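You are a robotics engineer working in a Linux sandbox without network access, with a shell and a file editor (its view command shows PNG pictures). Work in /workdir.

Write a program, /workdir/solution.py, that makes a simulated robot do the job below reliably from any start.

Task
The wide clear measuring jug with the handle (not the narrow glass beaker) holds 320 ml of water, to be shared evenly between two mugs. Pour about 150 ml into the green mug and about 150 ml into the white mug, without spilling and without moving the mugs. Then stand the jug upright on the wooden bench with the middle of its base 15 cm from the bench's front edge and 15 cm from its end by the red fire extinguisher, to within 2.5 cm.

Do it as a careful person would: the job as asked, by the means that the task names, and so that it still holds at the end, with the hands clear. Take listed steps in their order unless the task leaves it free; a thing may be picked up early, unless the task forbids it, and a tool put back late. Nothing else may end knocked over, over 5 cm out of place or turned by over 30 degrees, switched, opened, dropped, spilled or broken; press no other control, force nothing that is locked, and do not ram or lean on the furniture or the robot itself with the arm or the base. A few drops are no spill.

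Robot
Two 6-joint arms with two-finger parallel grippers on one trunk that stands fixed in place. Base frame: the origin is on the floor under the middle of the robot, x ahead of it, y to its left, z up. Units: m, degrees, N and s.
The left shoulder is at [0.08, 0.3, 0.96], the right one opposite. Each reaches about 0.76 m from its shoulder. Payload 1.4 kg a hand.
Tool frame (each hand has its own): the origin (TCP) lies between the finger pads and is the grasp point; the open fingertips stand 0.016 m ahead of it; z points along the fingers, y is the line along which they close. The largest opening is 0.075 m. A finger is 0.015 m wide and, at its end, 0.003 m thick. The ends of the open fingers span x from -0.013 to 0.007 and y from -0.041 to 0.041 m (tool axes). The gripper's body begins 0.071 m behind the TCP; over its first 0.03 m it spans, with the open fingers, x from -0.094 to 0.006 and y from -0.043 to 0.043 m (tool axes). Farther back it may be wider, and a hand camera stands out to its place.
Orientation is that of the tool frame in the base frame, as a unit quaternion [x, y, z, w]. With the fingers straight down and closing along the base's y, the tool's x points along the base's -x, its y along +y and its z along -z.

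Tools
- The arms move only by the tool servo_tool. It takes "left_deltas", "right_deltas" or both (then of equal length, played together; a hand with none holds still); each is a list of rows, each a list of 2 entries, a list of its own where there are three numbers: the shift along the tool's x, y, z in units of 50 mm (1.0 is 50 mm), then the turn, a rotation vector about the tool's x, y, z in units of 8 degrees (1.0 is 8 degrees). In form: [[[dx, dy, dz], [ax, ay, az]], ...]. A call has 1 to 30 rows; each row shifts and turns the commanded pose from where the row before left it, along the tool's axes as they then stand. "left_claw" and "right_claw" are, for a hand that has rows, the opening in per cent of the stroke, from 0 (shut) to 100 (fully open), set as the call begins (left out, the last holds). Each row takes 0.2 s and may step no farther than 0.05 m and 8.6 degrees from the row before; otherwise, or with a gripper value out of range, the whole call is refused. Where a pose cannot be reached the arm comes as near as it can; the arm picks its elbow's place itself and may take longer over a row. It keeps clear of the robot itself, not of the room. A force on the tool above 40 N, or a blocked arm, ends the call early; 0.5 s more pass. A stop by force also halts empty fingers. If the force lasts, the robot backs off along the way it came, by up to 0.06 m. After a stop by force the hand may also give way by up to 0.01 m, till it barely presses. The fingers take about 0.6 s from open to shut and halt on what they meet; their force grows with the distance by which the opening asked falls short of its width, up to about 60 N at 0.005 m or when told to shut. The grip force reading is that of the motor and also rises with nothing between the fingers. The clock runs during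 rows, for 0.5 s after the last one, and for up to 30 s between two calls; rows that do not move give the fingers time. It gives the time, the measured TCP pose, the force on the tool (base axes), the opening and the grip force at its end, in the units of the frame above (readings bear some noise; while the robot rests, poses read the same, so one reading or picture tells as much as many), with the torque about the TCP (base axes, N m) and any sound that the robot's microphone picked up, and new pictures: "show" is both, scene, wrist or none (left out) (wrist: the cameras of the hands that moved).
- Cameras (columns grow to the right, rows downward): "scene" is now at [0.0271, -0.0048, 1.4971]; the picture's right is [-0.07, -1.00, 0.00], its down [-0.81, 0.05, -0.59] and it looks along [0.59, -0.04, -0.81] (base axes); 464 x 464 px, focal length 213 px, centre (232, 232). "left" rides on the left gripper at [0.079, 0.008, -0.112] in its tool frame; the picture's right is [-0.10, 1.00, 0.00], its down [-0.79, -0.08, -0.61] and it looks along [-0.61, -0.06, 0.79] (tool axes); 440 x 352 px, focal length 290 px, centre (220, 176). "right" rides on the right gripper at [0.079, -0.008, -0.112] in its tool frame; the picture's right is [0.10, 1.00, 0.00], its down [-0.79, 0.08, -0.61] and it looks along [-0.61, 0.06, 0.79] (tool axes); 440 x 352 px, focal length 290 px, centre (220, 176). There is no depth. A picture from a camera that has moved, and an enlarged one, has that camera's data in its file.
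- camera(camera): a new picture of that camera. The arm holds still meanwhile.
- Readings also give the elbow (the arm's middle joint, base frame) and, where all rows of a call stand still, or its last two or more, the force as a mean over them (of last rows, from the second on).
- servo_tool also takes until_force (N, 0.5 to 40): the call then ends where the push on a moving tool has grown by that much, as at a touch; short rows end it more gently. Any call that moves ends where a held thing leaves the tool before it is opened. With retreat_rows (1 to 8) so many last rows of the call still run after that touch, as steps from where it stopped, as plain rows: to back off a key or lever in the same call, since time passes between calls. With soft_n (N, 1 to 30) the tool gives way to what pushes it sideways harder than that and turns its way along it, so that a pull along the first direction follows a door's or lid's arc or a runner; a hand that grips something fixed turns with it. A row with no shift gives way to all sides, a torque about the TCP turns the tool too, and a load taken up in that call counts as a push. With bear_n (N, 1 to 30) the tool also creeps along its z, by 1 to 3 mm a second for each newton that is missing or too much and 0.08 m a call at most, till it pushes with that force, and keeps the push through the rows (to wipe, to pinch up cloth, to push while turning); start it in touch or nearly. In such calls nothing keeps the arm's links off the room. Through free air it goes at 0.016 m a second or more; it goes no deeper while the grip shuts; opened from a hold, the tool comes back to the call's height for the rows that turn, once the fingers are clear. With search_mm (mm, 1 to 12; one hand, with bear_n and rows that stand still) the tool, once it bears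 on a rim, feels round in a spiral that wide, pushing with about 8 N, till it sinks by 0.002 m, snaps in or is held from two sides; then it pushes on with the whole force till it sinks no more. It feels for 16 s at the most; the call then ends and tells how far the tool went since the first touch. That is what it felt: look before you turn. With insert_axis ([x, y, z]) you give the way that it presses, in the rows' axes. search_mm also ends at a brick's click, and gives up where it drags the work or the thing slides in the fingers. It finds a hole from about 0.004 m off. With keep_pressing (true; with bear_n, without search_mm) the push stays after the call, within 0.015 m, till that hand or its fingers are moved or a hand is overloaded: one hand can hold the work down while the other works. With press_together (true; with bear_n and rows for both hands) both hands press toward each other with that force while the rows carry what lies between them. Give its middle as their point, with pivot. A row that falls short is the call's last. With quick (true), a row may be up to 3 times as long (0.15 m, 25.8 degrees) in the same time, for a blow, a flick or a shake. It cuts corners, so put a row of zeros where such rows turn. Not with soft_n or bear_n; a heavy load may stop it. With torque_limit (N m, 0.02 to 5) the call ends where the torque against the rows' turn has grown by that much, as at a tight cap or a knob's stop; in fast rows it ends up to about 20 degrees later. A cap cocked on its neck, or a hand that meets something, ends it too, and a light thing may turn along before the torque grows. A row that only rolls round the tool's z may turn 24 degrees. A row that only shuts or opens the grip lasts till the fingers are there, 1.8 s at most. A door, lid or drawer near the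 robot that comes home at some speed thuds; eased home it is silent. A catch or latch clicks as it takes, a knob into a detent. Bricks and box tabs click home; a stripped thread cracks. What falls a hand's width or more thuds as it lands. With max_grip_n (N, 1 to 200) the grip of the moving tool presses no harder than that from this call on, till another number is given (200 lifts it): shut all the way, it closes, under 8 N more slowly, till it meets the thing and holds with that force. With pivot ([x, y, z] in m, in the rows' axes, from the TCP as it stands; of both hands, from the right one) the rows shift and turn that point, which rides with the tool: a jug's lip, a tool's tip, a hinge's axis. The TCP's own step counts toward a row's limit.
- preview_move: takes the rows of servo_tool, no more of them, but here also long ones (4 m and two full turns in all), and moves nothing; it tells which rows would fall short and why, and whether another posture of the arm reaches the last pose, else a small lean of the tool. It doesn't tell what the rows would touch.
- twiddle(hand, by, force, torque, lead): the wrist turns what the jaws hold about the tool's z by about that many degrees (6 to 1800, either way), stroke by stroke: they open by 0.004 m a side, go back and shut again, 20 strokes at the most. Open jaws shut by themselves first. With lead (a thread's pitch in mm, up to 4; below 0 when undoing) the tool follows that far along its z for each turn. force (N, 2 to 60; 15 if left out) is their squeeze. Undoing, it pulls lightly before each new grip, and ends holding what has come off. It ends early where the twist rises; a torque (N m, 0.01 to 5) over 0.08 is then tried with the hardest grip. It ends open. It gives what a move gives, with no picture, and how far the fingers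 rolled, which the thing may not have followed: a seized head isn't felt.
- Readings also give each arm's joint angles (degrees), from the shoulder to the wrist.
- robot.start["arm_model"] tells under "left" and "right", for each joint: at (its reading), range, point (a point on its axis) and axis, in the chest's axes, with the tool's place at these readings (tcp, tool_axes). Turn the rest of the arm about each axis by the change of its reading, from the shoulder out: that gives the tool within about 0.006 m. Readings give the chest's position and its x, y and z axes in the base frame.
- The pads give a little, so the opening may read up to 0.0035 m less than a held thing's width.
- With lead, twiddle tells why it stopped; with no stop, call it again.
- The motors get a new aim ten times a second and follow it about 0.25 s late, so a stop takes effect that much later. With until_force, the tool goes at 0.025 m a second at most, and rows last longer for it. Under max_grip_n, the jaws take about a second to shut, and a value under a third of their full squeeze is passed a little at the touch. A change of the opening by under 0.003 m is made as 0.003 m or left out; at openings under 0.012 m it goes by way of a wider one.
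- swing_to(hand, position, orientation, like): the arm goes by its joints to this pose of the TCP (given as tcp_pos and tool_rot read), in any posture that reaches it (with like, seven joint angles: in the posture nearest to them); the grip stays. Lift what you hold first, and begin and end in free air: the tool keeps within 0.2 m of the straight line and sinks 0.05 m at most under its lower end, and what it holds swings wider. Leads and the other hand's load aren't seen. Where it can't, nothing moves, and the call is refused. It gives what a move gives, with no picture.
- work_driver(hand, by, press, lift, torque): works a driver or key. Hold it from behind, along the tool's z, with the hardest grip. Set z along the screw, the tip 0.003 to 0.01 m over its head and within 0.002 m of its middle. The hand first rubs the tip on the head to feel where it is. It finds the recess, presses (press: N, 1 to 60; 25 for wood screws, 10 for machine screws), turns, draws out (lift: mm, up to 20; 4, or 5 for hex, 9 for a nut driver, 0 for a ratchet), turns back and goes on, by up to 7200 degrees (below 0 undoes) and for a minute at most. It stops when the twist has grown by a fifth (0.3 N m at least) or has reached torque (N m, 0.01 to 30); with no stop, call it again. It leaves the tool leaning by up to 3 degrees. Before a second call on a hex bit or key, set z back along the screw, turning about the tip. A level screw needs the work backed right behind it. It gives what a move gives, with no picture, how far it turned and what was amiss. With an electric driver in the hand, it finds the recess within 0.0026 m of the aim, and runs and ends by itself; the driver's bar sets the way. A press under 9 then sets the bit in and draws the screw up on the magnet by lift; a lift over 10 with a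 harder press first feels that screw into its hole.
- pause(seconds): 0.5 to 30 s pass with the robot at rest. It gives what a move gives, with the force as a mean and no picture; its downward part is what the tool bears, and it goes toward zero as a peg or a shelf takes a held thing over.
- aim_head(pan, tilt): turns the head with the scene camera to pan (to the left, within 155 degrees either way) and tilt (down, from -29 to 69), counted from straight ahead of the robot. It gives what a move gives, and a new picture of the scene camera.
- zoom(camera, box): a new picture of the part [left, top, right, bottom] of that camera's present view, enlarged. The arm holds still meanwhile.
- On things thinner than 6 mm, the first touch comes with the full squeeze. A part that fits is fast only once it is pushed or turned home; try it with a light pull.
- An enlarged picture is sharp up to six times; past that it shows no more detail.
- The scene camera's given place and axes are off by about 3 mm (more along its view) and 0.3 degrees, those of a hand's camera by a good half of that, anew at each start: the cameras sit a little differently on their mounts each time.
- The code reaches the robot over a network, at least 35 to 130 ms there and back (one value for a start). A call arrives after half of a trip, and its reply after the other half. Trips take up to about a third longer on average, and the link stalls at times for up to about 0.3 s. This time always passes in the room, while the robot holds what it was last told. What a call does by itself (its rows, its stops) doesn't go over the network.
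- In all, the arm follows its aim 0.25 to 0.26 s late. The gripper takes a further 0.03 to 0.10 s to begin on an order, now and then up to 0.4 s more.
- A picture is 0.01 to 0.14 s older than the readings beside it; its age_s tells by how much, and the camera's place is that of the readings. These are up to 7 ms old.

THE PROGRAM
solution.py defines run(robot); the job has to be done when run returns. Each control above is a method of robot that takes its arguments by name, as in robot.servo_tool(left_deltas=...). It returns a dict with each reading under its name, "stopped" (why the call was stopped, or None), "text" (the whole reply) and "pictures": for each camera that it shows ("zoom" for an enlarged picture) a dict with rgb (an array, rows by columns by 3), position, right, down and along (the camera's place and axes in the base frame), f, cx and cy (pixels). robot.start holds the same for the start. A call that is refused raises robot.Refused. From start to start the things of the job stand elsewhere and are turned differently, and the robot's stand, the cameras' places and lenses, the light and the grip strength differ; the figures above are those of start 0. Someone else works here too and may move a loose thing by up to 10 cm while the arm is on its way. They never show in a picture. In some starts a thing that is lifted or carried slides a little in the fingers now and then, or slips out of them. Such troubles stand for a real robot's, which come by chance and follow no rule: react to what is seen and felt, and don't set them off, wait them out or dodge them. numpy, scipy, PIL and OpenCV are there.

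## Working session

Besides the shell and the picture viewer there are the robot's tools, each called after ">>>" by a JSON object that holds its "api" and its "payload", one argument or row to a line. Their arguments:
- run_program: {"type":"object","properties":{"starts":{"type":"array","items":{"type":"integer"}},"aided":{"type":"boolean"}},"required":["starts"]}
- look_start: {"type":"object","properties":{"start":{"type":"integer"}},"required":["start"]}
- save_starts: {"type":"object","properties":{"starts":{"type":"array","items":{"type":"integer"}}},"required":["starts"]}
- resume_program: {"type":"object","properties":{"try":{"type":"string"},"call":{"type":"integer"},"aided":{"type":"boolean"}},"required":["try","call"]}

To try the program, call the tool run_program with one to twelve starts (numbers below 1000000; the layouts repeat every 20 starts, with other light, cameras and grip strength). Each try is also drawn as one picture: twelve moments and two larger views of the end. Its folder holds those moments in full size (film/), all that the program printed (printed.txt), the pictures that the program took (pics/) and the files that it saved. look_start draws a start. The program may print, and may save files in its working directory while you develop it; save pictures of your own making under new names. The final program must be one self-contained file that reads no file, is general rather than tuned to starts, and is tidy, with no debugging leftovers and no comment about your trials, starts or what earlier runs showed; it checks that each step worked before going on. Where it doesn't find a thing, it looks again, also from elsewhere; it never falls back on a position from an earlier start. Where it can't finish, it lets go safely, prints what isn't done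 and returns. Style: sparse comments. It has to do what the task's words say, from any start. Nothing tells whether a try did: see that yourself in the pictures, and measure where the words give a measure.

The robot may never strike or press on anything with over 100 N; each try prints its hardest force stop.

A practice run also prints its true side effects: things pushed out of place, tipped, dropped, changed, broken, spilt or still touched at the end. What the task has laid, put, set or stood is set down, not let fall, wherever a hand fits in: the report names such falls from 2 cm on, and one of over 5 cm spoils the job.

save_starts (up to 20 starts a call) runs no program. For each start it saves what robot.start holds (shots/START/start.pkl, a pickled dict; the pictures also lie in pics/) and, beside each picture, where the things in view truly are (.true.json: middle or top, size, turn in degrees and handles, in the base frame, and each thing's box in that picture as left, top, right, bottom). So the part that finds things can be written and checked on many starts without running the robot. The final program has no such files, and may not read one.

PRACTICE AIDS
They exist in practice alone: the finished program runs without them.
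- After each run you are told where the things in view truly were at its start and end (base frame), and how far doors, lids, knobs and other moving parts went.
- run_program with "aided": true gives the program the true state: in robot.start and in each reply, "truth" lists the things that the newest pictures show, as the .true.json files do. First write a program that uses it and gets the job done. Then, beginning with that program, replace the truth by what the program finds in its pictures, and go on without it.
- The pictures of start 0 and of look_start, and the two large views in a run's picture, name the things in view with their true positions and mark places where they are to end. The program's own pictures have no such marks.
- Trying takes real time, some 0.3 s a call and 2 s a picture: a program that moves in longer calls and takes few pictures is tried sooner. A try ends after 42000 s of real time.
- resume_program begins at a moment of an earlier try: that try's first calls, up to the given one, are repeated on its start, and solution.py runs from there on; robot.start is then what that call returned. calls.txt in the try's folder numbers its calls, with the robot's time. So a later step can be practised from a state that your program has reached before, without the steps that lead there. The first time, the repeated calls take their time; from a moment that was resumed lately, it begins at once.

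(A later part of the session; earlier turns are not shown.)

>>> {"api": "run_program", "payload": {
  "starts": [20,21,22,23,24,25,26,27,28,29,30,31],
  "aided": true
}}

```text
start 20: the program ran to its end; ended at 230 s after 122 calls; force stops 0; side effects: none; picture: runs/012_start20/film.png
truly, at the start (base frame, m): measuring jug middle [0.61, 0.197, 0.932], turned 90.0 degrees; mug middle [0.605, -0.003, 0.907], turned -131.0 degrees; mug middle [0.541, -0.139, 0.907], turned 165.0 degrees; wash bench top [0.79, 0.11, 0.86], turned -90.0 degrees; lab beaker middle [0.58, 0.35, 0.907], turned 90.0 degrees; spray nozzle middle [0.56, 0.48, 0.875], turned 90.0 degrees; spray nozzle middle [0.56, 0.54, 0.875], turned 90.0 degrees; kettle switch middle [0.803, -0.227, 0.898], turned to 0.0 degrees (shut 0.0, open 14.0); nozzle rig hood middle [0.789, 0.271, 1.051], turned to -0.0 degrees (shut 0.0, open 100.0)
truly, at the end (base frame, m): measuring jug middle [0.644, -0.29, 0.932], turned 29.0 degrees; mug middle [0.605, -0.003, 0.907], turned -131.0 degrees; mug middle [0.541, -0.139, 0.907], turned 165.0 degrees; wash bench top [0.79, 0.11, 0.86], turned -90.0 degrees; lab beaker middle [0.58, 0.35, 0.907], turned 90.0 degrees; spray nozzle middle [0.56, 0.48, 0.875], turned 90.0 degrees; teaspoon middle [0.66, 0.45, 0.867], turned -180.0 degrees; nozzle rig hood middle [0.789, 0.271, 1.051], turned to -0.0 degrees (shut 0.0, open 100.0)
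truly, parts that move: kettle switch turns from 0 (shut) to 14 (open) degrees: 0 at the start, 0 to 0 on the way, 0 at the end; nozzle rig hood turns from 0 (shut) to 100 (open) degrees: -0 at the start, -0 to -0 on the way, -0 at the end; ultrasonic bath start button slides from 0 (shut) to 4 (open) mm: -0 at the start, -0 to -0 on the way, -0 at the end; nozzle rig pump button slides from 0 (shut) to 4 (open) mm: -0 at the start, -0 to -0 on the way, -0 at the end; kettle lid turns from 0 (shut) to 82 (open) degrees: -0 at the start, -0 to -0 on the way, -0 at the end
Trouble: the jug's rim was missed
{'green': np.float64(141.4305742737954), 'white': np.float64(155.86226552622352)} [] True
WATERS [141, 156]
FINAL [('green', np.float64(141.4305742737954)), ('white', np.float64(155.86226552622352))] time 227.7 cpu 56
PEAK green read 68.7 seen 68.2 (0.36) true [68] ml at peak 120.26409377023414 lip [ 5.4 12.  30.2]
PEAK white read 80.7 seen 81.2 (0.32) true [82] ml at peak None lip [13.3 11.  52.6]

start 21: the program ran to its end; ended at 342 s after 180 calls; force stops 0; side effects: none; picture: runs/012_start21/film.png
truly, at the start (base frame, m): measuring jug middle [0.586, 0.199, 0.932], turned 90.0 degrees; mug middle [0.6, 0.016, 0.907], turned 164.0 degrees; mug middle [0.548, -0.116, 0.907], turned 162.0 degrees; wash bench top [0.79, 0.11, 0.86], turned -90.0 degrees; lab beaker middle [0.58, 0.35, 0.907], turned 90.0 degrees; spray nozzle middle [0.56, 0.48, 0.875], turned 90.0 degrees; teaspoon middle [0.66, 0.45, 0.867], turned -180.0 degrees; spray nozzle middle [0.56, 0.54, 0.875], turned 90.0 degrees; kettle switch middle [0.803, -0.227, 0.898], turned to 0.0 degrees (shut 0.0, open 14.0); nozzle rig hood middle [0.789, 0.271, 1.051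], turned to -0.0 degrees (shut 0.0, open 100.0)
truly, at the end (base frame, m): measuring jug middle [0.645, -0.297, 0.932], turned -1.0 degrees; mug middle [0.6, 0.016, 0.907], turned 164.0 degrees; mug middle [0.548, -0.116, 0.907], turned 162.0 degrees; wash bench top [0.79, 0.11, 0.86], turned -90.0 degrees; lab beaker middle [0.58, 0.35, 0.907], turned 90.0 degrees; spray nozzle middle [0.56, 0.48, 0.875], turned 90.0 degrees; teaspoon middle [0.66, 0.45, 0.867], turned -180.0 degrees; spray nozzle middle [0.56, 0.6, 0.875], turned 90.0 degrees; nozzle rig hood middle [0.789, 0.271, 1.051], turned to -0.0 degrees (shut 0.0, open 100.0)
truly, parts that move: kettle switch turns from 0 (shut) to 14 (open) degrees: 0 at the start, 0 to 0 on the way, 0 at the end; nozzle rig hood turns from 0 (shut) to 100 (open) degrees: -0 at the start, -0 to -0 on the way, -0 at the end; ultrasonic bath start button slides from 0 (shut) to 4 (open) mm: -0 at the start, -0 to -0 on the way, -0 at the end; nozzle rig pump button slides from 0 (shut) to 4 (open) mm: -0 at the start, -0 to -0 on the way, -0 at the end; kettle lid turns from 0 (shut) to 82 (open) degrees: -0 at the start, -0 to -0 on the way, -0 at the end
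{'green': np.float64(160.67282927703292), 'white': np.float64(160.67282927703292)} [] True
WATERS [161, 161]
FINAL [('green', np.float64(159.71071652687104)), ('white', np.float64(161.63494202719477))] time 338.7 cpu 84
PEAK green read 68.5 seen 66.2 (0.36) true [69] ml at peak None lip [20.1  8.3 11.2]
PEAK white read 83.9 seen 84.4 (0.31) true [85] ml at peak None lip [ 3.9  7.3 36.1]

start 22: the program ran to its end; ended at 198 s after 106 calls; force stops 0; side effects: none; picture: runs/012_start22/film.png
truly, at the start (base frame, m): measuring jug middle [0.615, 0.284, 0.932], turned 90.0 degrees; mug middle [0.59, 0.118, 0.907], turned 90.0 degrees; mug middle [0.592, -0.026, 0.907], turned -31.0 degrees; wash bench top [0.79, 0.21, 0.86], turned -90.0 degrees; lab beaker middle [0.58, 0.45, 0.907], turned 90.0 degrees; nozzle rig hood middle [0.789, 0.371, 1.051], turned to -0.0 degrees (shut 0.0, open 100.0); kettle switch middle [0.803, -0.127, 0.898], turned to 0.0 degrees (shut 0.0, open 14.0)
truly, at the end (base frame, m): measuring jug middle [0.643, -0.195, 0.932], turned 29.0 degrees; mug middle [0.59, 0.118, 0.907], turned 90.0 degrees; mug middle [0.592, -0.026, 0.907], turned -31.0 degrees; wash bench top [0.79, 0.21, 0.86], turned -90.0 degrees; lab beaker middle [0.58, 0.45, 0.907], turned 90.0 degrees; spray nozzle middle [0.56, 0.58, 0.875], turned 90.0 degrees; teaspoon middle [0.66, 0.55, 0.867], turned -180.0 degrees; spray nozzle middle [0.56, 0.64, 0.875], turned 90.0 degrees; spray nozzle middle [0.56, 0.7, 0.875], turned 90.0 degrees; nozzle rig hood middle [0.789, 0.371, 1.051], turned to -0.0 degrees (shut 0.0, open 100.0)
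truly, parts that move: nozzle rig hood turns from 0 (shut) to 100 (open) degrees: -0 at the start, -0 to -0 on the way, -0 at the end; kettle switch turns from 0 (shut) to 14 (open) degrees: 0 at the start, 0 to 0 on the way, 0 at the end; nozzle rig pump button slides from 0 (shut) to 4 (open) mm: -0 at the start, -0 to -0 on the way, -0 at the end; ultrasonic bath timer dial turns from 0 (shut) to 90 (open) degrees: 0 at the start, 0 to 0 on the way, 0 at the end; kettle lid turns from 0 (shut) to 82 (open) degrees: -0 at the start, -0 to -0 on the way, -0 at the end
{'green': np.float64(172.2181822789754), 'white': np.float64(146.24113802460477)} [] True
WATERS [172, 146]
FINAL [('green', np.float64(173.18029502913728)), ('white', np.float64(145.27902527444292))] time 194.6 cpu 52
PEAK green read 68.8 seen 68.4 (0.36) true [70] ml at peak None lip [ 8.2  9.9 23.4]
PEAK white read 85.2 seen 86.2 (0.32) true [85] ml at peak 148.16536352492852 lip [16.7 14.1 18. ]

start 23: the program ran to its end; ended at 235 s after 119 calls; force stops 0; side effects: none; picture: runs/012_start23/film.png
truly, at the start (base frame, m): measuring jug middle [0.581, 0.18, 0.932], turned 90.0 degrees; mug middle [0.561, 0.015, 0.907], turned -179.0 degrees; mug middle [0.586, -0.106, 0.907], turned 13.0 degrees; wash bench top [0.79, 0.11, 0.86], turned -90.0 degrees; lab beaker middle [0.58, 0.35, 0.907], turned 90.0 degrees; spray nozzle middle [0.56, 0.48, 0.875], turned 90.0 degrees; kettle switch middle [0.803, -0.227, 0.898], turned to 0.0 degrees (shut 0.0, open 14.0); nozzle rig hood middle [0.789, 0.271, 1.051], turned to -0.0 degrees (shut 0.0, open 100.0)
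truly, at the end (base frame, m): measuring jug middle [0.642, -0.287, 0.932], turned 29.0 degrees; mug middle [0.561, 0.015, 0.907], turned -178.0 degrees; mug middle [0.586, -0.106, 0.907], turned 13.0 degrees; wash bench top [0.79, 0.11, 0.86], turned -90.0 degrees; lab beaker middle [0.58, 0.35, 0.907], turned 90.0 degrees; spray nozzle middle [0.56, 0.48, 0.875], turned 90.0 degrees; teaspoon middle [0.66, 0.45, 0.867], turned -180.0 degrees; nozzle rig hood middle [0.789, 0.271, 1.051], turned to -0.0 degrees (shut 0.0, open 100.0)
truly, parts that move: kettle switch turns from 0 (shut) to 14 (open) degrees: 0 at the start, 0 to 0 on the way, 0 at the end; nozzle rig hood turns from 0 (shut) to 100 (open) degrees: -0 at the start, -0 to -0 on the way, -0 at the end; ultrasonic bath start button slides from 0 (shut) to 4 (open) mm: -0 at the start, -0 to -0 on the way, -0 at the end; nozzle rig pump button slides from 0 (shut) to 4 (open) mm: -0 at the start, -0 to -0 on the way, -0 at the end; ultrasonic bath timer dial turns from 0 (shut) to 90 (open) degrees: 0 at the start, 0 to 0 on the way, 0 at the end; kettle lid turns from 0 (shut) to 82 (open) degrees: -0 at the start, -0 to -0 on the way, -0 at the end
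Trouble: the jug's rim was missed
{'green': np.float64(150.08958902525228), 'white': np.float64(148.16536352492852)} [] True
WATERS [150, 148]
FINAL [('green', np.float64(150.08958902525228)), ('white', np.float64(148.16536352492852))] time 231.9 cpu 57
PEAK green read 68.7 seen 67.3 (0.33) true [69] ml at peak None lip [21.5 15.4  5.7]
PEAK white read 82.1 seen 82.9 (0.29) true [82] ml at peak 145.27902527444292 lip [-0.6 18.3 48.8]

start 24: the program ran to its end; ended at 298 s after 174 calls; force stops 0; side effects: jug tipped; spilled 5 ml or g; jug was dropped, not set down; measuring jug was let fall 12 cm into its place; picture: runs/012_start24/film.png
truly, at the start (base frame, m): measuring jug middle [0.617, 0.239, 0.932], turned 90.0 degrees; mug middle [0.624, 0.058, 0.907], turned -21.0 degrees; mug middle [0.6, -0.072, 0.907], turned 90.0 degrees; wash bench top [0.79, 0.16, 0.86], turned -90.0 degrees; lab beaker middle [0.58, 0.4, 0.907], turned 90.0 degrees; spray nozzle middle [0.56, 0.53, 0.875], turned 90.0 degrees; teaspoon middle [0.66, 0.5, 0.867], turned -180.0 degrees; kettle switch middle [0.803, -0.177, 0.898], turned to 0.0 degrees (shut 0.0, open 14.0); nozzle rig hood middle [0.789, 0.321, 1.051], turned to -0.0 degrees (shut 0.0, open 100.0)
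truly, at the end (base frame, m): measuring jug middle [0.747, -0.053, 0.911], turned -19.0 degrees; mug middle [0.624, 0.058, 0.907], turned -21.0 degrees; mug middle [0.6, -0.072, 0.907], turned 90.0 degrees; wash bench top [0.79, 0.16, 0.86], turned -90.0 degrees; lab beaker middle [0.58, 0.4, 0.907], turned 90.0 degrees; spray nozzle middle [0.56, 0.53, 0.875], turned 90.0 degrees; teaspoon middle [0.66, 0.5, 0.867], turned -180.0 degrees; nozzle rig hood middle [0.789, 0.321, 1.051], turned to -0.0 degrees (shut 0.0, open 100.0)
truly, parts that move: kettle switch turns from 0 (shut) to 14 (open) degrees: 0 at the start, 0 to 0 on the way, 0 at the end; nozzle rig hood turns from 0 (shut) to 100 (open) degrees: -0 at the start, -0 to -0 on the way, -0 at the end; ultrasonic bath start button slides from 0 (shut) to 4 (open) mm: -0 at the start, -0 to -0 on the way, -0 at the end; nozzle rig pump button slides from 0 (shut) to 4 (open) mm: -0 at the start, -0 to -0 on the way, -0 at the end; kettle lid turns from 0 (shut) to 82 (open) degrees: -0 at the start, -0 to -0 on the way, -0 at the end
STOPPED 57 stopped in row 7 (left hand): the held thing left the tool; the commanded pose is now the measured one
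Trouble: the jug slipped out of the left hand
Trouble: the standing jug was not found
Trouble: the standing jug was not found
Trouble: the standing jug was not found
Trouble: the standing jug was not found
{'green': np.float64(163.55916752751853)} ['white'] False
WATERS [164]
FINAL [('green', np.float64(162.59705477735665)), ('white', np.float64(158.74860377670916))] time 296.2 cpu 134
PEAK green read 68.9 seen 70.1 (0.34) true [70] ml at peak None lip [11.1 11.1 21.1]

start 25: the program ran to its end; ended at 121 s after 70 calls; force stops 0; side effects: jug is still touched; picture: runs/012_start25/film.png
truly, at the start (base frame, m): measuring jug middle [0.585, 0.232, 0.932], turned 90.0 degrees; mug middle [0.573, 0.063, 0.907], turned 105.0 degrees; mug middle [0.581, -0.08, 0.907], turned -156.0 degrees; wash bench top [0.79, 0.16, 0.86], turned -90.0 degrees; lab beaker middle [0.58, 0.4, 0.907], turned 90.0 degrees; nozzle rig hood middle [0.789, 0.321, 1.051], turned to -0.0 degrees (shut 0.0, open 100.0)
truly, at the end (base frame, m): measuring jug middle [0.576, 0.247, 1.047], turned 80.0 degrees; mug middle [0.573, 0.063, 0.907], turned 106.0 degrees; mug middle [0.581, -0.08, 0.907], turned -156.0 degrees; wash bench top [0.79, 0.16, 0.86], turned -90.0 degrees; lab beaker middle [0.58, 0.4, 0.907], turned 90.0 degrees; nozzle rig hood middle [0.789, 0.321, 1.051], turned to -0.0 degrees (shut 0.0, open 100.0); teaspoon middle [0.66, 0.5, 0.867], turned -180.0 degrees; spray nozzle middle [0.56, 0.53, 0.875], turned 90.0 degrees; spray nozzle middle [0.56, 0.59, 0.875], turned 90.0 degrees; nozzle rig pump button middle [0.755, 0.11, 0.877], slid to -0.0 (shut 0.0, open 0.004); nozzle rig middle [0.84, 0.25, 0.949], turned -90.0 degrees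; ultrasonic bath middle [0.84, 0.6, 0.915], turned -90.0 degrees
truly, parts that move: nozzle rig hood turns from 0 (shut) to 100 (open) degrees: -0 at the start, -0 to -0 on the way, -0 at the end; ultrasonic bath start button slides from 0 (shut) to 4 (open) mm: -0 at the start, -0 to -0 on the way, -0 at the end; nozzle rig pump button slides from 0 (shut) to 4 (open) mm: -0 at the start, -0 to -0 on the way, -0 at the end; kettle lid turns from 0 (shut) to 82 (open) degrees: -0 at the start, -0 to -0 on the way, -0 at the end
was blocked; the commanded pose is now the measured one
Trouble: the left arm was stopped: stopped in row 9 (left hand): the arm was blocked; the commanded pose is now the measured one
STOPPED 40 stopped in row 10 (left hand): the arm was blocked; the commanded pose is now the measured one
Trouble: the left arm was stopped: stopped in row 10 (left hand): the arm was blocked; the commanded pose is now the measured one
STOPPED 46 stopped in row 8 (left hand): the arm was blocked; the commanded pose is now the measured one
Trouble: the left arm was stopped: stopped in row 8 (left hand): the arm was blocked; the commanded pose is now the measured one
STOPPED 52 stopped in row 7 (left hand): the arm was blocked; the commanded pose is now the measured one
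Trouble: the left arm was stopped: stopped in row 7 (left hand): the arm was blocked; the commanded pose is now the measured one
STOPPED 61 stopped in row 10 (left hand): the arm was blocked; the commanded pose is now the measured one
Trouble: the left arm was stopped: stopped in row 10 (left hand): the arm was blocked; the commanded pose is now the measured one
STOPPED 66 stopped in row 15 (left hand): the arm was blocked; the commanded pose is now the measured one
Traceback (most recent call last):
  File "solution.py", line 825, in run
    _run(r)
    ~~~~^^^
  File "solution.py", line 760, in run
    Job(robot).do()
    ~~~~~~~~~~~~~^^
  File "solution.py", line 755, in do
    self.put_down(arm, self.stand[0] if arm is self.left else self.goal)
    ~~~~~~~~~~~~~^^^^^^^^^^^^^^^^^^^^^^^^^^^^^^^^^^^^^^^^^^^^^^^^^^^^^^^
  File "solution.py", line 706, in put_down
    arm.carry(ZERO, place + 0.11 * UP, R, 0.12, 25)
    ~~~~~~~~~^^^^^^^^^^^^^^^^^^^^^^^^^^^^^^^^^^^^^^
  File "solution.py", line 425, in carry
    self.move(*self.pose_for(point, place, R), speed, spin, self.hold[0] + self.hold[1] @ point)
    ~~~~~~~~~^^^^^^^^^^^^^^^^^^^^^^^^^^^^^^^^^^^^^^^^^^^^^^^^^^^^^^^^^^^^^^^^^^^^^^^^^^^^^^^^^^^
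  File "solution.py", line 390, in move
    self.follow(self.line(np.array(p, float), R, speed, spin, pivot), **options)
    ~~~~~~~~~~~^^^^^^^^^^^^^^^^^^^^^^^^^^^^^^^^^^^^^^^^^^^^^^^^^^^^^^^^^^^^^^^^^
  File "solution.py", line 379, in follow
    raise Trouble("the %s arm was stopped: %s" % (self.side, stopped))
<run_path>.Trouble: the left arm was stopped: stopped in row 15 (left hand): the arm was blocked; the commanded pose is now the measured one
WATERS []
FINAL [('green', None), ('white', None)] time 119.5 cpu 28

start 26: the program ran to its end; ended at 189 s after 98 calls; force stops 0; side effects: none; picture: runs/012_start26/film.png
truly, at the start (base frame, m): measuring jug middle [0.589, 0.241, 0.932], turned 90.0 degrees; mug middle [0.577, 0.065, 0.907], turned -16.0 degrees; mug middle [0.604, -0.106, 0.907], turned 174.0 degrees; wash bench top [0.79, 0.16, 0.86], turned -90.0 degrees; nozzle rig hood middle [0.789, 0.321, 1.051], turned to -0.0 degrees (shut 0.0, open 100.0)
truly, at the end (base frame, m): measuring jug middle [0.644, -0.24, 0.932], turned 29.0 degrees; mug middle [0.577, 0.065, 0.907], turned -16.0 degrees; mug middle [0.604, -0.106, 0.907], turned 175.0 degrees; wash bench top [0.79, 0.16, 0.86], turned -90.0 degrees; lab beaker middle [0.58, 0.4, 0.907], turned 90.0 degrees; spray nozzle middle [0.56, 0.53, 0.875], turned 90.0 degrees; teaspoon middle [0.66, 0.5, 0.867], turned -180.0 degrees; nozzle rig hood middle [0.789, 0.321, 1.051], turned to -0.0 degrees (shut 0.0, open 100.0)
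truly, parts that move: nozzle rig hood turns from 0 (shut) to 100 (open) degrees: -0 at the start, -0 to -0 on the way, -0 at the end; ultrasonic bath start button slides from 0 (shut) to 4 (open) mm: -0 at the start, -0 to -0 on the way, -0 at the end; nozzle rig pump button slides from 0 (shut) to 4 (open) mm: -0 at the start, -0 to -0 on the way, -0 at the end; kettle lid turns from 0 (shut) to 82 (open) degrees: -0 at the start, -0 to -0 on the way, -0 at the end; kettle switch turns from 0 (shut) to 14 (open) degrees: 0 at the start, 0 to 0 on the way, 0 at the end
{'green': np.float64(162.59705477735665), 'white': np.float64(159.71071652687104)} [] True
WATERS [163, 160]
FINAL [('green', np.float64(162.59705477735665)), ('white', np.float64(158.74860377670916))] time 186.5 cpu 53
PEAK green read 68.7 seen 69.3 (0.29) true [70] ml at peak None lip [ 1.  14.6 38. ]
PEAK white read 84.7 seen 85.8 (0.26) true [86] ml at peak 156.8243782763854 lip [16.  10.8 26. ]

start 27: the program ran to its end; ended at 240 s after 129 calls; force stops 0; side effects: none; picture: runs/012_start27/film.png
truly, at the start (base frame, m): measuring jug middle [0.583, 0.197, 0.932], turned 90.0 degrees; mug middle [0.583, 0.017, 0.907], turned 164.0 degrees; mug middle [0.549, -0.113, 0.907], turned -96.0 degrees; wash bench top [0.79, 0.11, 0.86], turned -90.0 degrees; lab beaker middle [0.58, 0.35, 0.907], turned 90.0 degrees; spray nozzle middle [0.56, 0.48, 0.875], turned 90.0 degrees; spray nozzle middle [0.56, 0.54, 0.875], turned 90.0 degrees; kettle switch middle [0.803, -0.227, 0.898], turned to 0.0 degrees (shut 0.0, open 14.0); nozzle rig hood middle [0.789, 0.271, 1.051], turned to -0.0 degrees (shut 0.0, open 100.0)
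truly, at the end (base frame, m): measuring jug middle [0.642, -0.292, 0.932], turned 30.0 degrees; mug middle [0.583, 0.017, 0.907], turned 164.0 degrees; mug middle [0.549, -0.113, 0.907], turned -96.0 degrees; wash bench top [0.79, 0.11, 0.86], turned -90.0 degrees; lab beaker middle [0.58, 0.35, 0.907], turned 90.0 degrees; spray nozzle middle [0.56, 0.48, 0.875], turned 90.0 degrees; teaspoon middle [0.66, 0.45, 0.867], turned -180.0 degrees; nozzle rig hood middle [0.789, 0.271, 1.051], turned to -0.0 degrees (shut 0.0, open 100.0)
truly, parts that move: kettle switch turns from 0 (shut) to 14 (open) degrees: 0 at the start, 0 to 0 on the way, 0 at the end; nozzle rig hood turns from 0 (shut) to 100 (open) degrees: -0 at the start, -0 to -0 on the way, -0 at the end; ultrasonic bath start button slides from 0 (shut) to 4 (open) mm: -0 at the start, -0 to -0 on the way, -0 at the end; nozzle rig pump button slides from 0 (shut) to 4 (open) mm: -0 at the start, -0 to -0 on the way, -0 at the end; ultrasonic bath timer dial turns from 0 (shut) to 90 (open) degrees: 0 at the start, 0 to 0 on the way, 0 at the end; kettle lid turns from 0 (shut) to 82 (open) degrees: -0 at the start, -0 to -0 on the way, -0 at the end
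Trouble: the jug's rim was missed
{'green': np.float64(137.58212327314791), 'white': np.float64(154.90015277606165)} [] True
WATERS [138, 155]
FINAL [('green', np.float64(137.58212327314791)), ('white', np.float64(154.90015277606165))] time 237.2 cpu 55
PEAK green read 68.5 seen 66.9 (0.33) true [68] ml at peak None lip [ 2.9 11.4 34.1]
PEAK white read 80.1 seen 80.4 (0.32) true [81] ml at peak 143.35479977411916 lip [16.1 10.7 53.1]

start 28: the program ran to its end; ended at 128 s after 73 calls; force stops 0; side effects: jug is still touched; picture: runs/012_start28/film.png
truly, at the start (base frame, m): measuring jug middle [0.583, 0.285, 0.932], turned 90.0 degrees; mug middle [0.575, 0.119, 0.907], turned 169.0 degrees; mug middle [0.62, -0.026, 0.907], turned 6.0 degrees; wash bench top [0.79, 0.21, 0.86], turned -90.0 degrees; lab beaker middle [0.58, 0.45, 0.907], turned 90.0 degrees; nozzle rig hood middle [0.789, 0.371, 1.051], turned to -0.0 degrees (shut 0.0, open 100.0)
truly, at the end (base frame, m): measuring jug middle [0.582, 0.304, 1.036], turned 90.0 degrees; mug middle [0.575, 0.119, 0.907], turned 169.0 degrees; mug middle [0.62, -0.026, 0.907], turned 6.0 degrees; wash bench top [0.79, 0.21, 0.86], turned -90.0 degrees; lab beaker middle [0.58, 0.45, 0.907], turned 90.0 degrees; nozzle rig hood middle [0.789, 0.371, 1.051], turned to -0.0 degrees (shut 0.0, open 100.0); spray nozzle middle [0.56, 0.58, 0.875], turned 90.0 degrees; spray nozzle middle [0.56, 0.64, 0.875], turned 90.0 degrees; nozzle rig pump button middle [0.755, 0.16, 0.877], slid to -0.0 (shut 0.0, open 0.004); nozzle rig middle [0.84, 0.3, 0.949], turned -90.0 degrees; ultrasonic bath middle [0.84, 0.65, 0.915], turned -90.0 degrees
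truly, parts that move: nozzle rig hood turns from 0 (shut) to 100 (open) degrees: -0 at the start, -0 to -0 on the way, -0 at the end; nozzle rig pump button slides from 0 (shut) to 4 (open) mm: -0 at the start, -0 to -0 on the way, -0 at the end; ultrasonic bath start button slides from 0 (shut) to 4 (open) mm: -0 at the start, -0 to -0 on the way, -0 at the end
 was blocked; the commanded pose is now the measured one
Trouble: the left arm was stopped: stopped in row 10 (left hand): the arm was blocked; the commanded pose is now the measured one
STOPPED 46 stopped in row 10 (left hand): the arm was blocked; the commanded pose is now the measured one
Trouble: the left arm was stopped: stopped in row 10 (left hand): the arm was blocked; the commanded pose is now the measured one
STOPPED 52 stopped in row 7 (left hand): the arm was blocked; the commanded pose is now the measured one
Trouble: the left arm was stopped: stopped in row 7 (left hand): the arm was blocked; the commanded pose is now the measured one
STOPPED 58 stopped in row 7 (left hand): the arm was blocked; the commanded pose is now the measured one
Trouble: the left arm was stopped: stopped in row 7 (left hand): the arm was blocked; the commanded pose is now the measured one
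STOPPED 64 stopped in row 6 (left hand): the arm was blocked; the commanded pose is now the measured one
Trouble: the left arm was stopped: stopped in row 6 (left hand): the arm was blocked; the commanded pose is now the measured one
STOPPED 69 stopped in row 13 (left hand): the arm was blocked; the commanded pose is now the measured one
Traceback (most recent call last):
  File "solution.py", line 825, in run
    _run(r)
    ~~~~^^^
  File "solution.py", line 760, in run
    Job(robot).do()
    ~~~~~~~~~~~~~^^
  File "solution.py", line 755, in do
    self.put_down(arm, self.stand[0] if arm is self.left else self.goal)
    ~~~~~~~~~~~~~^^^^^^^^^^^^^^^^^^^^^^^^^^^^^^^^^^^^^^^^^^^^^^^^^^^^^^^
  File "solution.py", line 706, in put_down
    arm.carry(ZERO, place + 0.11 * UP, R, 0.12, 25)
    ~~~~~~~~~^^^^^^^^^^^^^^^^^^^^^^^^^^^^^^^^^^^^^^
  File "solution.py", line 425, in carry
    self.move(*self.pose_for(point, place, R), speed, spin, self.hold[0] + self.hold[1] @ point)
    ~~~~~~~~~^^^^^^^^^^^^^^^^^^^^^^^^^^^^^^^^^^^^^^^^^^^^^^^^^^^^^^^^^^^^^^^^^^^^^^^^^^^^^^^^^^^
  File "solution.py", line 390, in move
    self.follow(self.line(np.array(p, float), R, speed, spin, pivot), **options)
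    ~~~~~~~~~~~^^^^^^^^^^^^^^^^^^^^^^^^^^^^^^^^^^^^^^^^^^^^^^^^^^^^^^^^^^^^^^^^^
  File "solution.py", line 379, in follow
    raise Trouble("the %s arm was stopped: %s" % (self.side, stopped))
<run_path>.Trouble: the left arm was stopped: stopped in row 13 (left hand): the arm was blocked; the commanded pose is now the measured one
WATERS []
FINAL [('green', None), ('white', None)] time 126.5 cpu 32

start 29: the program ran to its end; ended at 124 s after 71 calls; force stops 0; side effects: jug is still touched; picture: runs/012_start29/film.png
truly, at the start (base frame, m): measuring jug middle [0.59, 0.18, 0.932], turned 90.0 degrees; mug middle [0.59, 0.018, 0.907], turned 90.0 degrees; mug middle [0.551, -0.144, 0.907], turned 163.0 degrees; wash bench top [0.79, 0.11, 0.86], turned -90.0 degrees; lab beaker middle [0.58, 0.35, 0.907], turned 90.0 degrees; spray nozzle middle [0.56, 0.48, 0.875], turned 90.0 degrees; teaspoon middle [0.66, 0.45, 0.867], turned -180.0 degrees; spray nozzle middle [0.56, 0.54, 0.875], turned 90.0 degrees; kettle switch middle [0.803, -0.227, 0.898], turned to 0.0 degrees (shut 0.0, open 14.0); nozzle rig hood middle [0.789, 0.271, 1.051], turned to -0.0 degrees (shut 0.0, open 100.0)
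truly, at the end (base frame, m): measuring jug middle [0.582, 0.187, 0.971], turned 74.0 degrees; mug middle [0.589, 0.017, 0.907], turned 91.0 degrees; mug middle [0.551, -0.144, 0.907], turned 163.0 degrees; wash bench top [0.79, 0.11, 0.86], turned -90.0 degrees; lab beaker middle [0.58, 0.35, 0.907], turned 90.0 degrees; nozzle rig hood middle [0.789, 0.271, 1.051], turned to -0.0 degrees (shut 0.0, open 100.0); nozzle rig middle [0.84, 0.2, 0.949], turned -90.0 degrees; ultrasonic bath middle [0.84, 0.55, 0.915], turned -90.0 degrees
truly, parts that move: kettle switch turns from 0 (shut) to 14 (open) degrees: 0 at the start, 0 to 0 on the way, 0 at the end; nozzle rig hood turns from 0 (shut) to 100 (open) degrees: -0 at the start, -0 to -0 on the way, -0 at the end; ultrasonic bath start button slides from 0 (shut) to 4 (open) mm: -0 at the start, -0 to -0 on the way, -0 at the end; nozzle rig pump button slides from 0 (shut) to 4 (open) mm: -0 at the start, -0 to -0 on the way, -0 at the end; kettle lid turns from 0 (shut) to 82 (open) degrees: -0 at the start, -0 to -0 on the way, -0 at the end
0 (left hand): the arm was blocked; the commanded pose is now the measured one
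Trouble: the left arm was stopped: stopped in row 10 (left hand): the arm was blocked; the commanded pose is now the measured one
STOPPED 42 stopped in row 8 (left hand): the arm was blocked; the commanded pose is now the measured one
Trouble: the left arm was stopped: stopped in row 8 (left hand): the arm was blocked; the commanded pose is now the measured one
STOPPED 48 stopped in row 7 (left hand): the arm was blocked; the commanded pose is now the measured one
Trouble: the left arm was stopped: stopped in row 7 (left hand): the arm was blocked; the commanded pose is now the measured one
STOPPED 54 stopped in row 7 (left hand): the arm was blocked; the commanded pose is now the measured one
Trouble: the left arm was stopped: stopped in row 7 (left hand): the arm was blocked; the commanded pose is now the measured one
STOPPED 60 stopped in row 7 (left hand): the arm was blocked; the commanded pose is now the measured one
Trouble: the left arm was stopped: stopped in row 7 (left hand): the arm was blocked; the commanded pose is now the measured one
STOPPED 67 stopped in row 10 (left hand): the arm was blocked; the commanded pose is now the measured one
Traceback (most recent call last):
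  File "solution.py", line 825, in run
    _run(r)
    ~~~~^^^
  File "solution.py", line 760, in run
    Job(robot).do()
    ~~~~~~~~~~~~~^^
  File "solution.py", line 755, in do
    self.put_down(arm, self.stand[0] if arm is self.left else self.goal)
    ~~~~~~~~~~~~~^^^^^^^^^^^^^^^^^^^^^^^^^^^^^^^^^^^^^^^^^^^^^^^^^^^^^^^
  File "solution.py", line 708, in put_down
    arm.carry(ZERO, place + 0.03 * UP, R)
    ~~~~~~~~~^^^^^^^^^^^^^^^^^^^^^^^^^^^^
  File "solution.py", line 425, in carry
    self.move(*self.pose_for(point, place, R), speed, spin, self.hold[0] + self.hold[1] @ point)
    ~~~~~~~~~^^^^^^^^^^^^^^^^^^^^^^^^^^^^^^^^^^^^^^^^^^^^^^^^^^^^^^^^^^^^^^^^^^^^^^^^^^^^^^^^^^^
  File "solution.py", line 390, in move
    self.follow(self.line(np.array(p, float), R, speed, spin, pivot), **options)
    ~~~~~~~~~~~^^^^^^^^^^^^^^^^^^^^^^^^^^^^^^^^^^^^^^^^^^^^^^^^^^^^^^^^^^^^^^^^^
  File "solution.py", line 379, in follow
    raise Trouble("the %s arm was stopped: %s" % (self.side, stopped))
<run_path>.Trouble: the left arm was stopped: stopped in row 10 (left hand): the arm was blocked; the commanded pose is now the measured one
WATERS []
FINAL [('green', None), ('white', None)] time 122.7 cpu 30

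start 30: the program ran to its end; ended at 393 s after 233 calls; force stops 0; side effects: jug tipped; spilled 34 ml or g; something was spilt; picture: runs/012_start30/film.png
truly, at the start (base frame, m): measuring jug middle [0.652, 0.246, 0.932], turned 90.0 degrees; mug middle [0.623, 0.078, 0.907], turned -5.0 degrees; mug middle [0.651, -0.072, 0.907], turned -100.0 degrees; wash bench top [0.84, 0.16, 0.86], turned -90.0 degrees; lab beaker middle [0.63, 0.4, 0.907], turned 90.0 degrees; teaspoon middle [0.71, 0.5, 0.867], turned -180.0 degrees
truly, at the end (base frame, m): measuring jug middle [0.157, -0.847, 0.048], turned -105.0 degrees; mug middle [0.623, 0.078, 0.907], turned -5.0 degrees; mug middle [0.651, -0.072, 0.907], turned -100.0 degrees; wash bench top [0.84, 0.16, 0.86], turned -90.0 degrees; lab beaker middle [0.63, 0.4, 0.907], turned 90.0 degrees; spray nozzle middle [0.61, 0.53, 0.875], turned 90.0 degrees; spray nozzle middle [0.61, 0.59, 0.875], turned 90.0 degrees; teaspoon middle [0.71, 0.5, 0.867], turned -180.0 degrees; spray nozzle middle [0.61, 0.65, 0.875], turned 90.0 degrees
truly, parts that move: nozzle rig hood turns from 0 (shut) to 100 (open) degrees: -0 at the start, -0 to -0 on the way, -0 at the end; nozzle rig pump button slides from 0 (shut) to 4 (open) mm: -0 at the start, -0 to -0 on the way, -0 at the end; ultrasonic bath timer dial turns from 0 (shut) to 90 (open) degrees: 0 at the start, 0 to 0 on the way, 0 at the end; ultrasonic bath start button slides from 0 (shut) to 4 (open) mm: -0 at the start, -0 to -0 on the way, -0 at the end; kettle lid turns from 0 (shut) to 82 (open) degrees: -0 at the start, -0 to -0 on the way, -0 at the end; kettle switch turns from 0 (shut) to 14 (open) degrees: 0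 at the start, 0 to 0 on the way, 0 at the end
Trouble: the standing jug was not found
Trouble: the standing jug was not found
Trouble: the standing jug was not found
Trouble: the standing jug was not found
Trouble: the standing jug was not found
{'green': np.float64(144.31691252428104), 'white': np.float64(149.1274762750904)} [] False
WATERS [144, 149]
FINAL [('green', np.float64(143.35479977411916)), ('white', np.float64(150.08958902525228))] time 391.9 cpu 171
PEAK green read 68.5 seen 68.4 (0.43) true [69] ml at peak None lip [15.4 21.6 23.7]
PEAK white read 81.0 seen 80.4 (0.39) true [81] ml at peak None lip [19.8 19.1 32.5]

start 31: the program ran to its end; ended at 191 s after 101 calls; force stops 0; side effects: none; picture: runs/012_start31/film.png
truly, at the start (base frame, m): measuring jug middle [0.601, 0.238, 0.932], turned 90.0 degrees; mug middle [0.588, 0.057, 0.907], turned -172.0 degrees; mug middle [0.539, -0.088, 0.907], turned 170.0 degrees; wash bench top [0.79, 0.16, 0.86], turned -90.0 degrees; nozzle rig hood middle [0.789, 0.321, 1.051], turned to -0.0 degrees (shut 0.0, open 100.0)
truly, at the end (base frame, m): measuring jug middle [0.643, -0.239, 0.932], turned 28.0 degrees; mug middle [0.588, 0.057, 0.907], turned -172.0 degrees; mug middle [0.539, -0.088, 0.907], turned 171.0 degrees; wash bench top [0.79, 0.16, 0.86], turned -90.0 degrees; lab beaker middle [0.58, 0.4, 0.907], turned 90.0 degrees; spray nozzle middle [0.56, 0.53, 0.875], turned 90.0 degrees; teaspoon middle [0.66, 0.5, 0.867], turned -180.0 degrees; nozzle rig hood middle [0.789, 0.321, 1.051], turned to -0.0 degrees (shut 0.0, open 100.0)
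truly, parts that move: nozzle rig hood turns from 0 (shut) to 100 (open) degrees: -0 at the start, -0 to -0 on the way, -0 at the end; nozzle rig pump button slides from 0 (shut) to 4 (open) mm: -0 at the start, -0 to -0 on the way, -0 at the end; ultrasonic bath start button slides from 0 (shut) to 4 (open) mm: -0 at the start, -0 to -0 on the way, -0 at the end; kettle lid turns from 0 (shut) to 82 (open) degrees: -0 at the start, -0 to -0 on the way, -0 at the end; kettle switch turns from 0 (shut) to 14 (open) degrees: 0 at the start, 0 to 0 on the way, 0 at the end
{'green': np.float64(153.93804002589977), 'white': np.float64(152.01381452557604)} [] True
WATERS [154, 152]
FINAL [('green', np.float64(152.97592727573792)), ('white', np.float64(151.05170177541416))] time 188.3 cpu 49
PEAK green read 68.6 seen 66.5 (0.37) true [69] ml at peak None lip [ 8.8 15.9 20.4]
PEAK white read 82.5 seen 82.6 (0.24) true [83] ml at peak None lip [10.6 16.7 32.8]
```

```bash
cd /workdir; for s in 25 28 29; do echo == $s; sed -n '/left 7 err.*w 0.009/,$p' runs/012_start$s/dbg.txt | grep -v "mug score" | head -24 | cut -c1-190; done
```

```text
== 25
 58  100.8 left 7 err [ 0.3 -0.7 12.5] [ 0.5 -0.1  0.1] w 0.0097 tilt 34.6 base z 108 lip [ 6.6 24.3 94.5]
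 59  100.8 FIT sight<<lambda><search jug score 1.29 at [618.7 208.8 975.5] moved [-1.  -1.6 -2.5] [ 0.7  0.2 -0.6] tilt 35.2 yaw -14.2 TRUE dc [-1.1  4.3  7.6] tilt 35
 61  106.5 STOPPED stopped in row 10 (left hand): the arm was blocked; the commanded pose is now the measured one
 61  106.5 left 10 err [ -1.4   2.4 -37.2] [1.1 7.2 0.2] w 0.0101 tilt 41.9 base z 41 lip [-7.  28.2 10.3]
 62  107.9 left 4 err [ -2.4   0.9 -26.1] [ 0.7  2.4 -0. ] w 0.0101 tilt 42.3 base z 66 lip [-13.5  30.2  33.9]
 63  109.8 right 7 err [-0.2  0.4 -0.8] [ 0.2  0.1 -0. ] w 0.0331 
 64  112.6 right 11 err [ 1.4 -0.3 -2. ] [-0.2 -0.2  0. ] w 0.0331 
 65  114.0 right 4 err [-2.9 -0.3  1.7] [ 0.4  0.3 -0. ] w 0.0331 
 66  118.1 STOPPED stopped in row 15 (left hand): the arm was blocked; the commanded pose is now the measured one
 66  118.1 left 15 err [ -6.7   4.7 -33.9] [1.7 6.7 0.7] w 0.0097 tilt 6.9 base z 75
 67  119.5 left 4 err [ -3.7   1.6 -16.8] [-0.2  1.5  0.2] w 0.0097 tilt 8.3 base z 109
 67  119.5 Traceback (most recent call last):
  File "solution.py", line 825, in run
    _run(r)
    ~~~~^^^
  File "solution.py", line 760, in run
    Job(robot).do()
    ~~~~~~~~~~~~~^^
  File "solution.py", line 755, in do
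    self.put_down(arm, self.stand[0] if arm is self.left else self.goal)
    ~~~~~~~~~~~~~^^^^^^^^^^^^^^^^^^^^^^^^^^^^^^^^^^^^^^^^^^^^^^^^^^^^^^^
  File "solution.py", line 706, in put_down
    arm.carry(ZERO, place + 0.11 * UP, R, 0.12, 25)
    ~~~~~~~~~^^^^^^^^^^^^^^^^^^^^^^^^^^^^^^^^^^^^^^
== 28
 52   91.4 left 7 err [ -7.9  -0.3 -36.1] [ 1.6  9.  -0. ] w 0.0098 tilt 35.5 base z 56 lip [-18.6  26.8  42.4]
 53   92.8 left 4 err [ -2.4   0.3 -18.2] [0.2 1.3 0. ] w 0.0096 tilt 35.9 base z 88 lip [-22.9  27.4  73.8]
 54   94.8 right 7 err [ 0.5  0.1 -0.5] [0.1 0.1 0.1] w 0.0336 
 55   97.6 right 11 err [ 1.   0.4 -1.7] [-0.   0.  -0.1] w 0.0336 
 56   99.0 right 4 err [-1.1 -0.8  2.3] [ 0.3  0.4 -0.1] w 0.0336 
 58  102.9 STOPPED stopped in row 7 (left hand): the arm was blocked; the commanded pose is now the measured one
 58  102.9 left 7 err [ -5.4  -0.1 -33. ] [ 1.2  8.6 -0.1] w 0.0096 tilt 35.2 base z 59 lip [-15.8  26.6  46.4]
 59  104.3 left 4 err [ -2.2   0.6 -16.8] [0.  1.1 0.1] w 0.0096 tilt 35.3 base z 93 lip [-19.2  27.2  79.6]
 60  106.2 right 7 err [ 0.3  0.4 -1. ] [-0.1  0.   0.1] w 0.0336 
 61  109.0 right 11 err [ 1.9 -0.9 -1.3] [-0.  -0.1  0. ] w 0.0336 
 62  110.5 right 4 err [-1.1  0.4  1. ] [0.4 0.5 0.1] w 0.0336 
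 64  113.8 STOPPED stopped in row 6 (left hand): the arm was blocked; the commanded pose is now the measured one
 64  113.8 left 6 err [ -5.2   0.6 -31.7] [ 1.5  8.4 -0. ] w 0.0096 tilt 35.5 base z 61 lip [-15.   27.8  46.8]
 65  115.2 left 4 err [ -1.3   0.  -16.7] [ 0.   1.1 -0.2] w 0.0096 tilt 35.6 base z 94 lip [-18.5  27.8  80.2]
 66  117.2 right 7 err [-0.2 -0.3 -0.3] [0. 0. 0.] w 0.0336 
 67  120.0 right 11 err [ 2.1 -0.3 -1.4] [-0.2 -0.1 -0.1] w 0.0336 
 68  121.3 right 4 err [-2.   0.6  1.8] [ 0.5  0.5 -0. ] w 0.0336 
 69  125.0 STOPPED stopped in row 13 (left hand): the arm was blocked; the commanded pose is now the measured one
 69  125.0 left 13 err [ -6.1   4.3 -31.3] [0.9 7.  1.1] w 0.0096 tilt 7.0 base z 75
 70  126.5 left 4 err [ -1.4   2.9 -17.3] [-0.3  1.1  0.3] w 0.0096 tilt 8.2 base z 108
 70  126.5 Traceback (most recent call last):
  File "solution.py", line 825, in run
    _run(r)
    ~~~~^^^
== 29
 26   38.1 left 7 err [0.7 1.  1. ] [-0.5 -0.2  0.2] w 0.0099 
 27   41.1 left 12 err [ -7.6   3.5 -56.8] [ 3.4  9.1 -0.1] w 0.0099 tilt 4.1 base z 8
 28   41.1 FIT sight<<lambda><search jug score 1.48 at [580.6 173.5 865.7] moved [-2.1 -3.9 -5.1] [ 1.4  0.5 -4.4] tilt 5.0 yaw -3.7 TRUE dc [5.2 3.9 1.5] tilt 5
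 29   45.1 left 9 err [ 3.8  0.6 -8.6] [ 1.2  1.5 -0.6] w 0.0099 tilt 2.0 base z 50
 30   47.4 left 9 err [ 6.  -2.3 -1. ] [-0.1 -0.3  0.8] w 0.0099 tilt 0.3 base z 124
 31   47.4 FIT sight<<lambda><search jug score 1.51 at [586.6 165.6 982.8] moved [-1.  -1.  -2.2] [ 0.1  0.1 -0. ] tilt 0.2 yaw -4.3 TRUE dc [4.5 2.9 2.3] tilt 0
 33   54.9 left 20 err [-1.2  0.5  6.8] [-0.8 -1.1 -0.3] w 0.0099 tilt 33.5 base z 103 lip [ 6.7 23.4 92. ]
 34   54.9 FIT sight<<lambda><search jug score 1.22 at [643.7 150.8 959.5] moved [-6.5 -4.5 -2.7] [-0.7  0.6 -2.2] tilt 32.7 yaw -19.4 TRUE dc [4.9 2.4 0.8] tilt 33
 36   60.9 STOPPED stopped in row 10 (left hand): the arm was blocked; the commanded pose is now the measured one
 36   60.9 left 10 err [ -0.6   1.  -26.6] [ 2.1  5.7 -0.1] w 0.0099 tilt 42.7 base z 52 lip [-3.5 28.4 18. ]
 37   62.2 left 4 err [ -2.2   0.6 -31.1] [ 1.1  3.2 -0. ] w 0.0099 tilt 43.3 base z 71 lip [-11.3  30.9  36. ]
 38   64.6 right 7 err [-0.6 -0.2 -0.7] [-0.  -0.1 -0.3] w 0.0340 
 39   67.4 right 11 err [ 0.3  0.7 -0.7] [0. 0. 0.] w 0.0340 
 40   68.8 right 4 err [ 0.  -0.6  0.5] [0.3 0.6 0.1] w 0.0340 
 42   72.6 STOPPED stopped in row 8 (left hand): the arm was blocked; the commanded pose is now the measured one
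 42   72.6 left 8 err [ -4.8  -1.3 -42.8] [ 4.   8.4 -0.3] w 0.0099 tilt 36.3 base z 51 lip [-10.1  28.4  34.6]
 43   74.0 left 4 err [ -1.5   1.5 -24.8] [0.7 1.9 0.1] w 0.0099 tilt 36.9 base z 77 lip [-14.1  30.8  59.2]
 44   75.9 right 7 err [ 0.1  0.2 -0.4] [0. 0. 0.] w 0.0340 
 45   78.7 right 11 err [ 1.4 -0.2 -1.5] [-0.2 -0.2 -0. ] w 0.0340 
 46   80.1 right 4 err [-0.9  0.   1.5] [0.4 0.6 0.1] w 0.0340 
 48   83.6 STOPPED stopped in row 7 (left hand): the arm was blocked; the commanded pose is now the measured one
 48   83.6 left 7 err [ -4.4  -0.4 -37.3] [ 3.3  8.4 -0.1] w 0.0099 tilt 35.7 base z 57 lip [-9.1 28.2 41.7]
 49   85.0 left 4 err [ -1.3   1.5 -24. ] [0.6 1.8 0. ] w 0.0099 tilt 36.2 base z 83 lip [-13.   30.5  67.3]
 50   87.0 right 7 err [ 0.   0.1 -0.3] [0.1 0.1 0. ] w 0.0340 
```

```bash
cd /workdir && for s in 24; do echo == $s; sed -n '/left 7 err.*w 0.009/,$p' runs/012_start$s/dbg.txt | grep -v "mug score" | head -34 | cut -c1-200; done; echo == 30; sed -n '/sight<.*hand_over\|insist/,$p' runs/012_start30/dbg.txt | grep -v "mug score" | sed -n '20,75p' | cut -c1-200
```

```text
== 24
== 30
```

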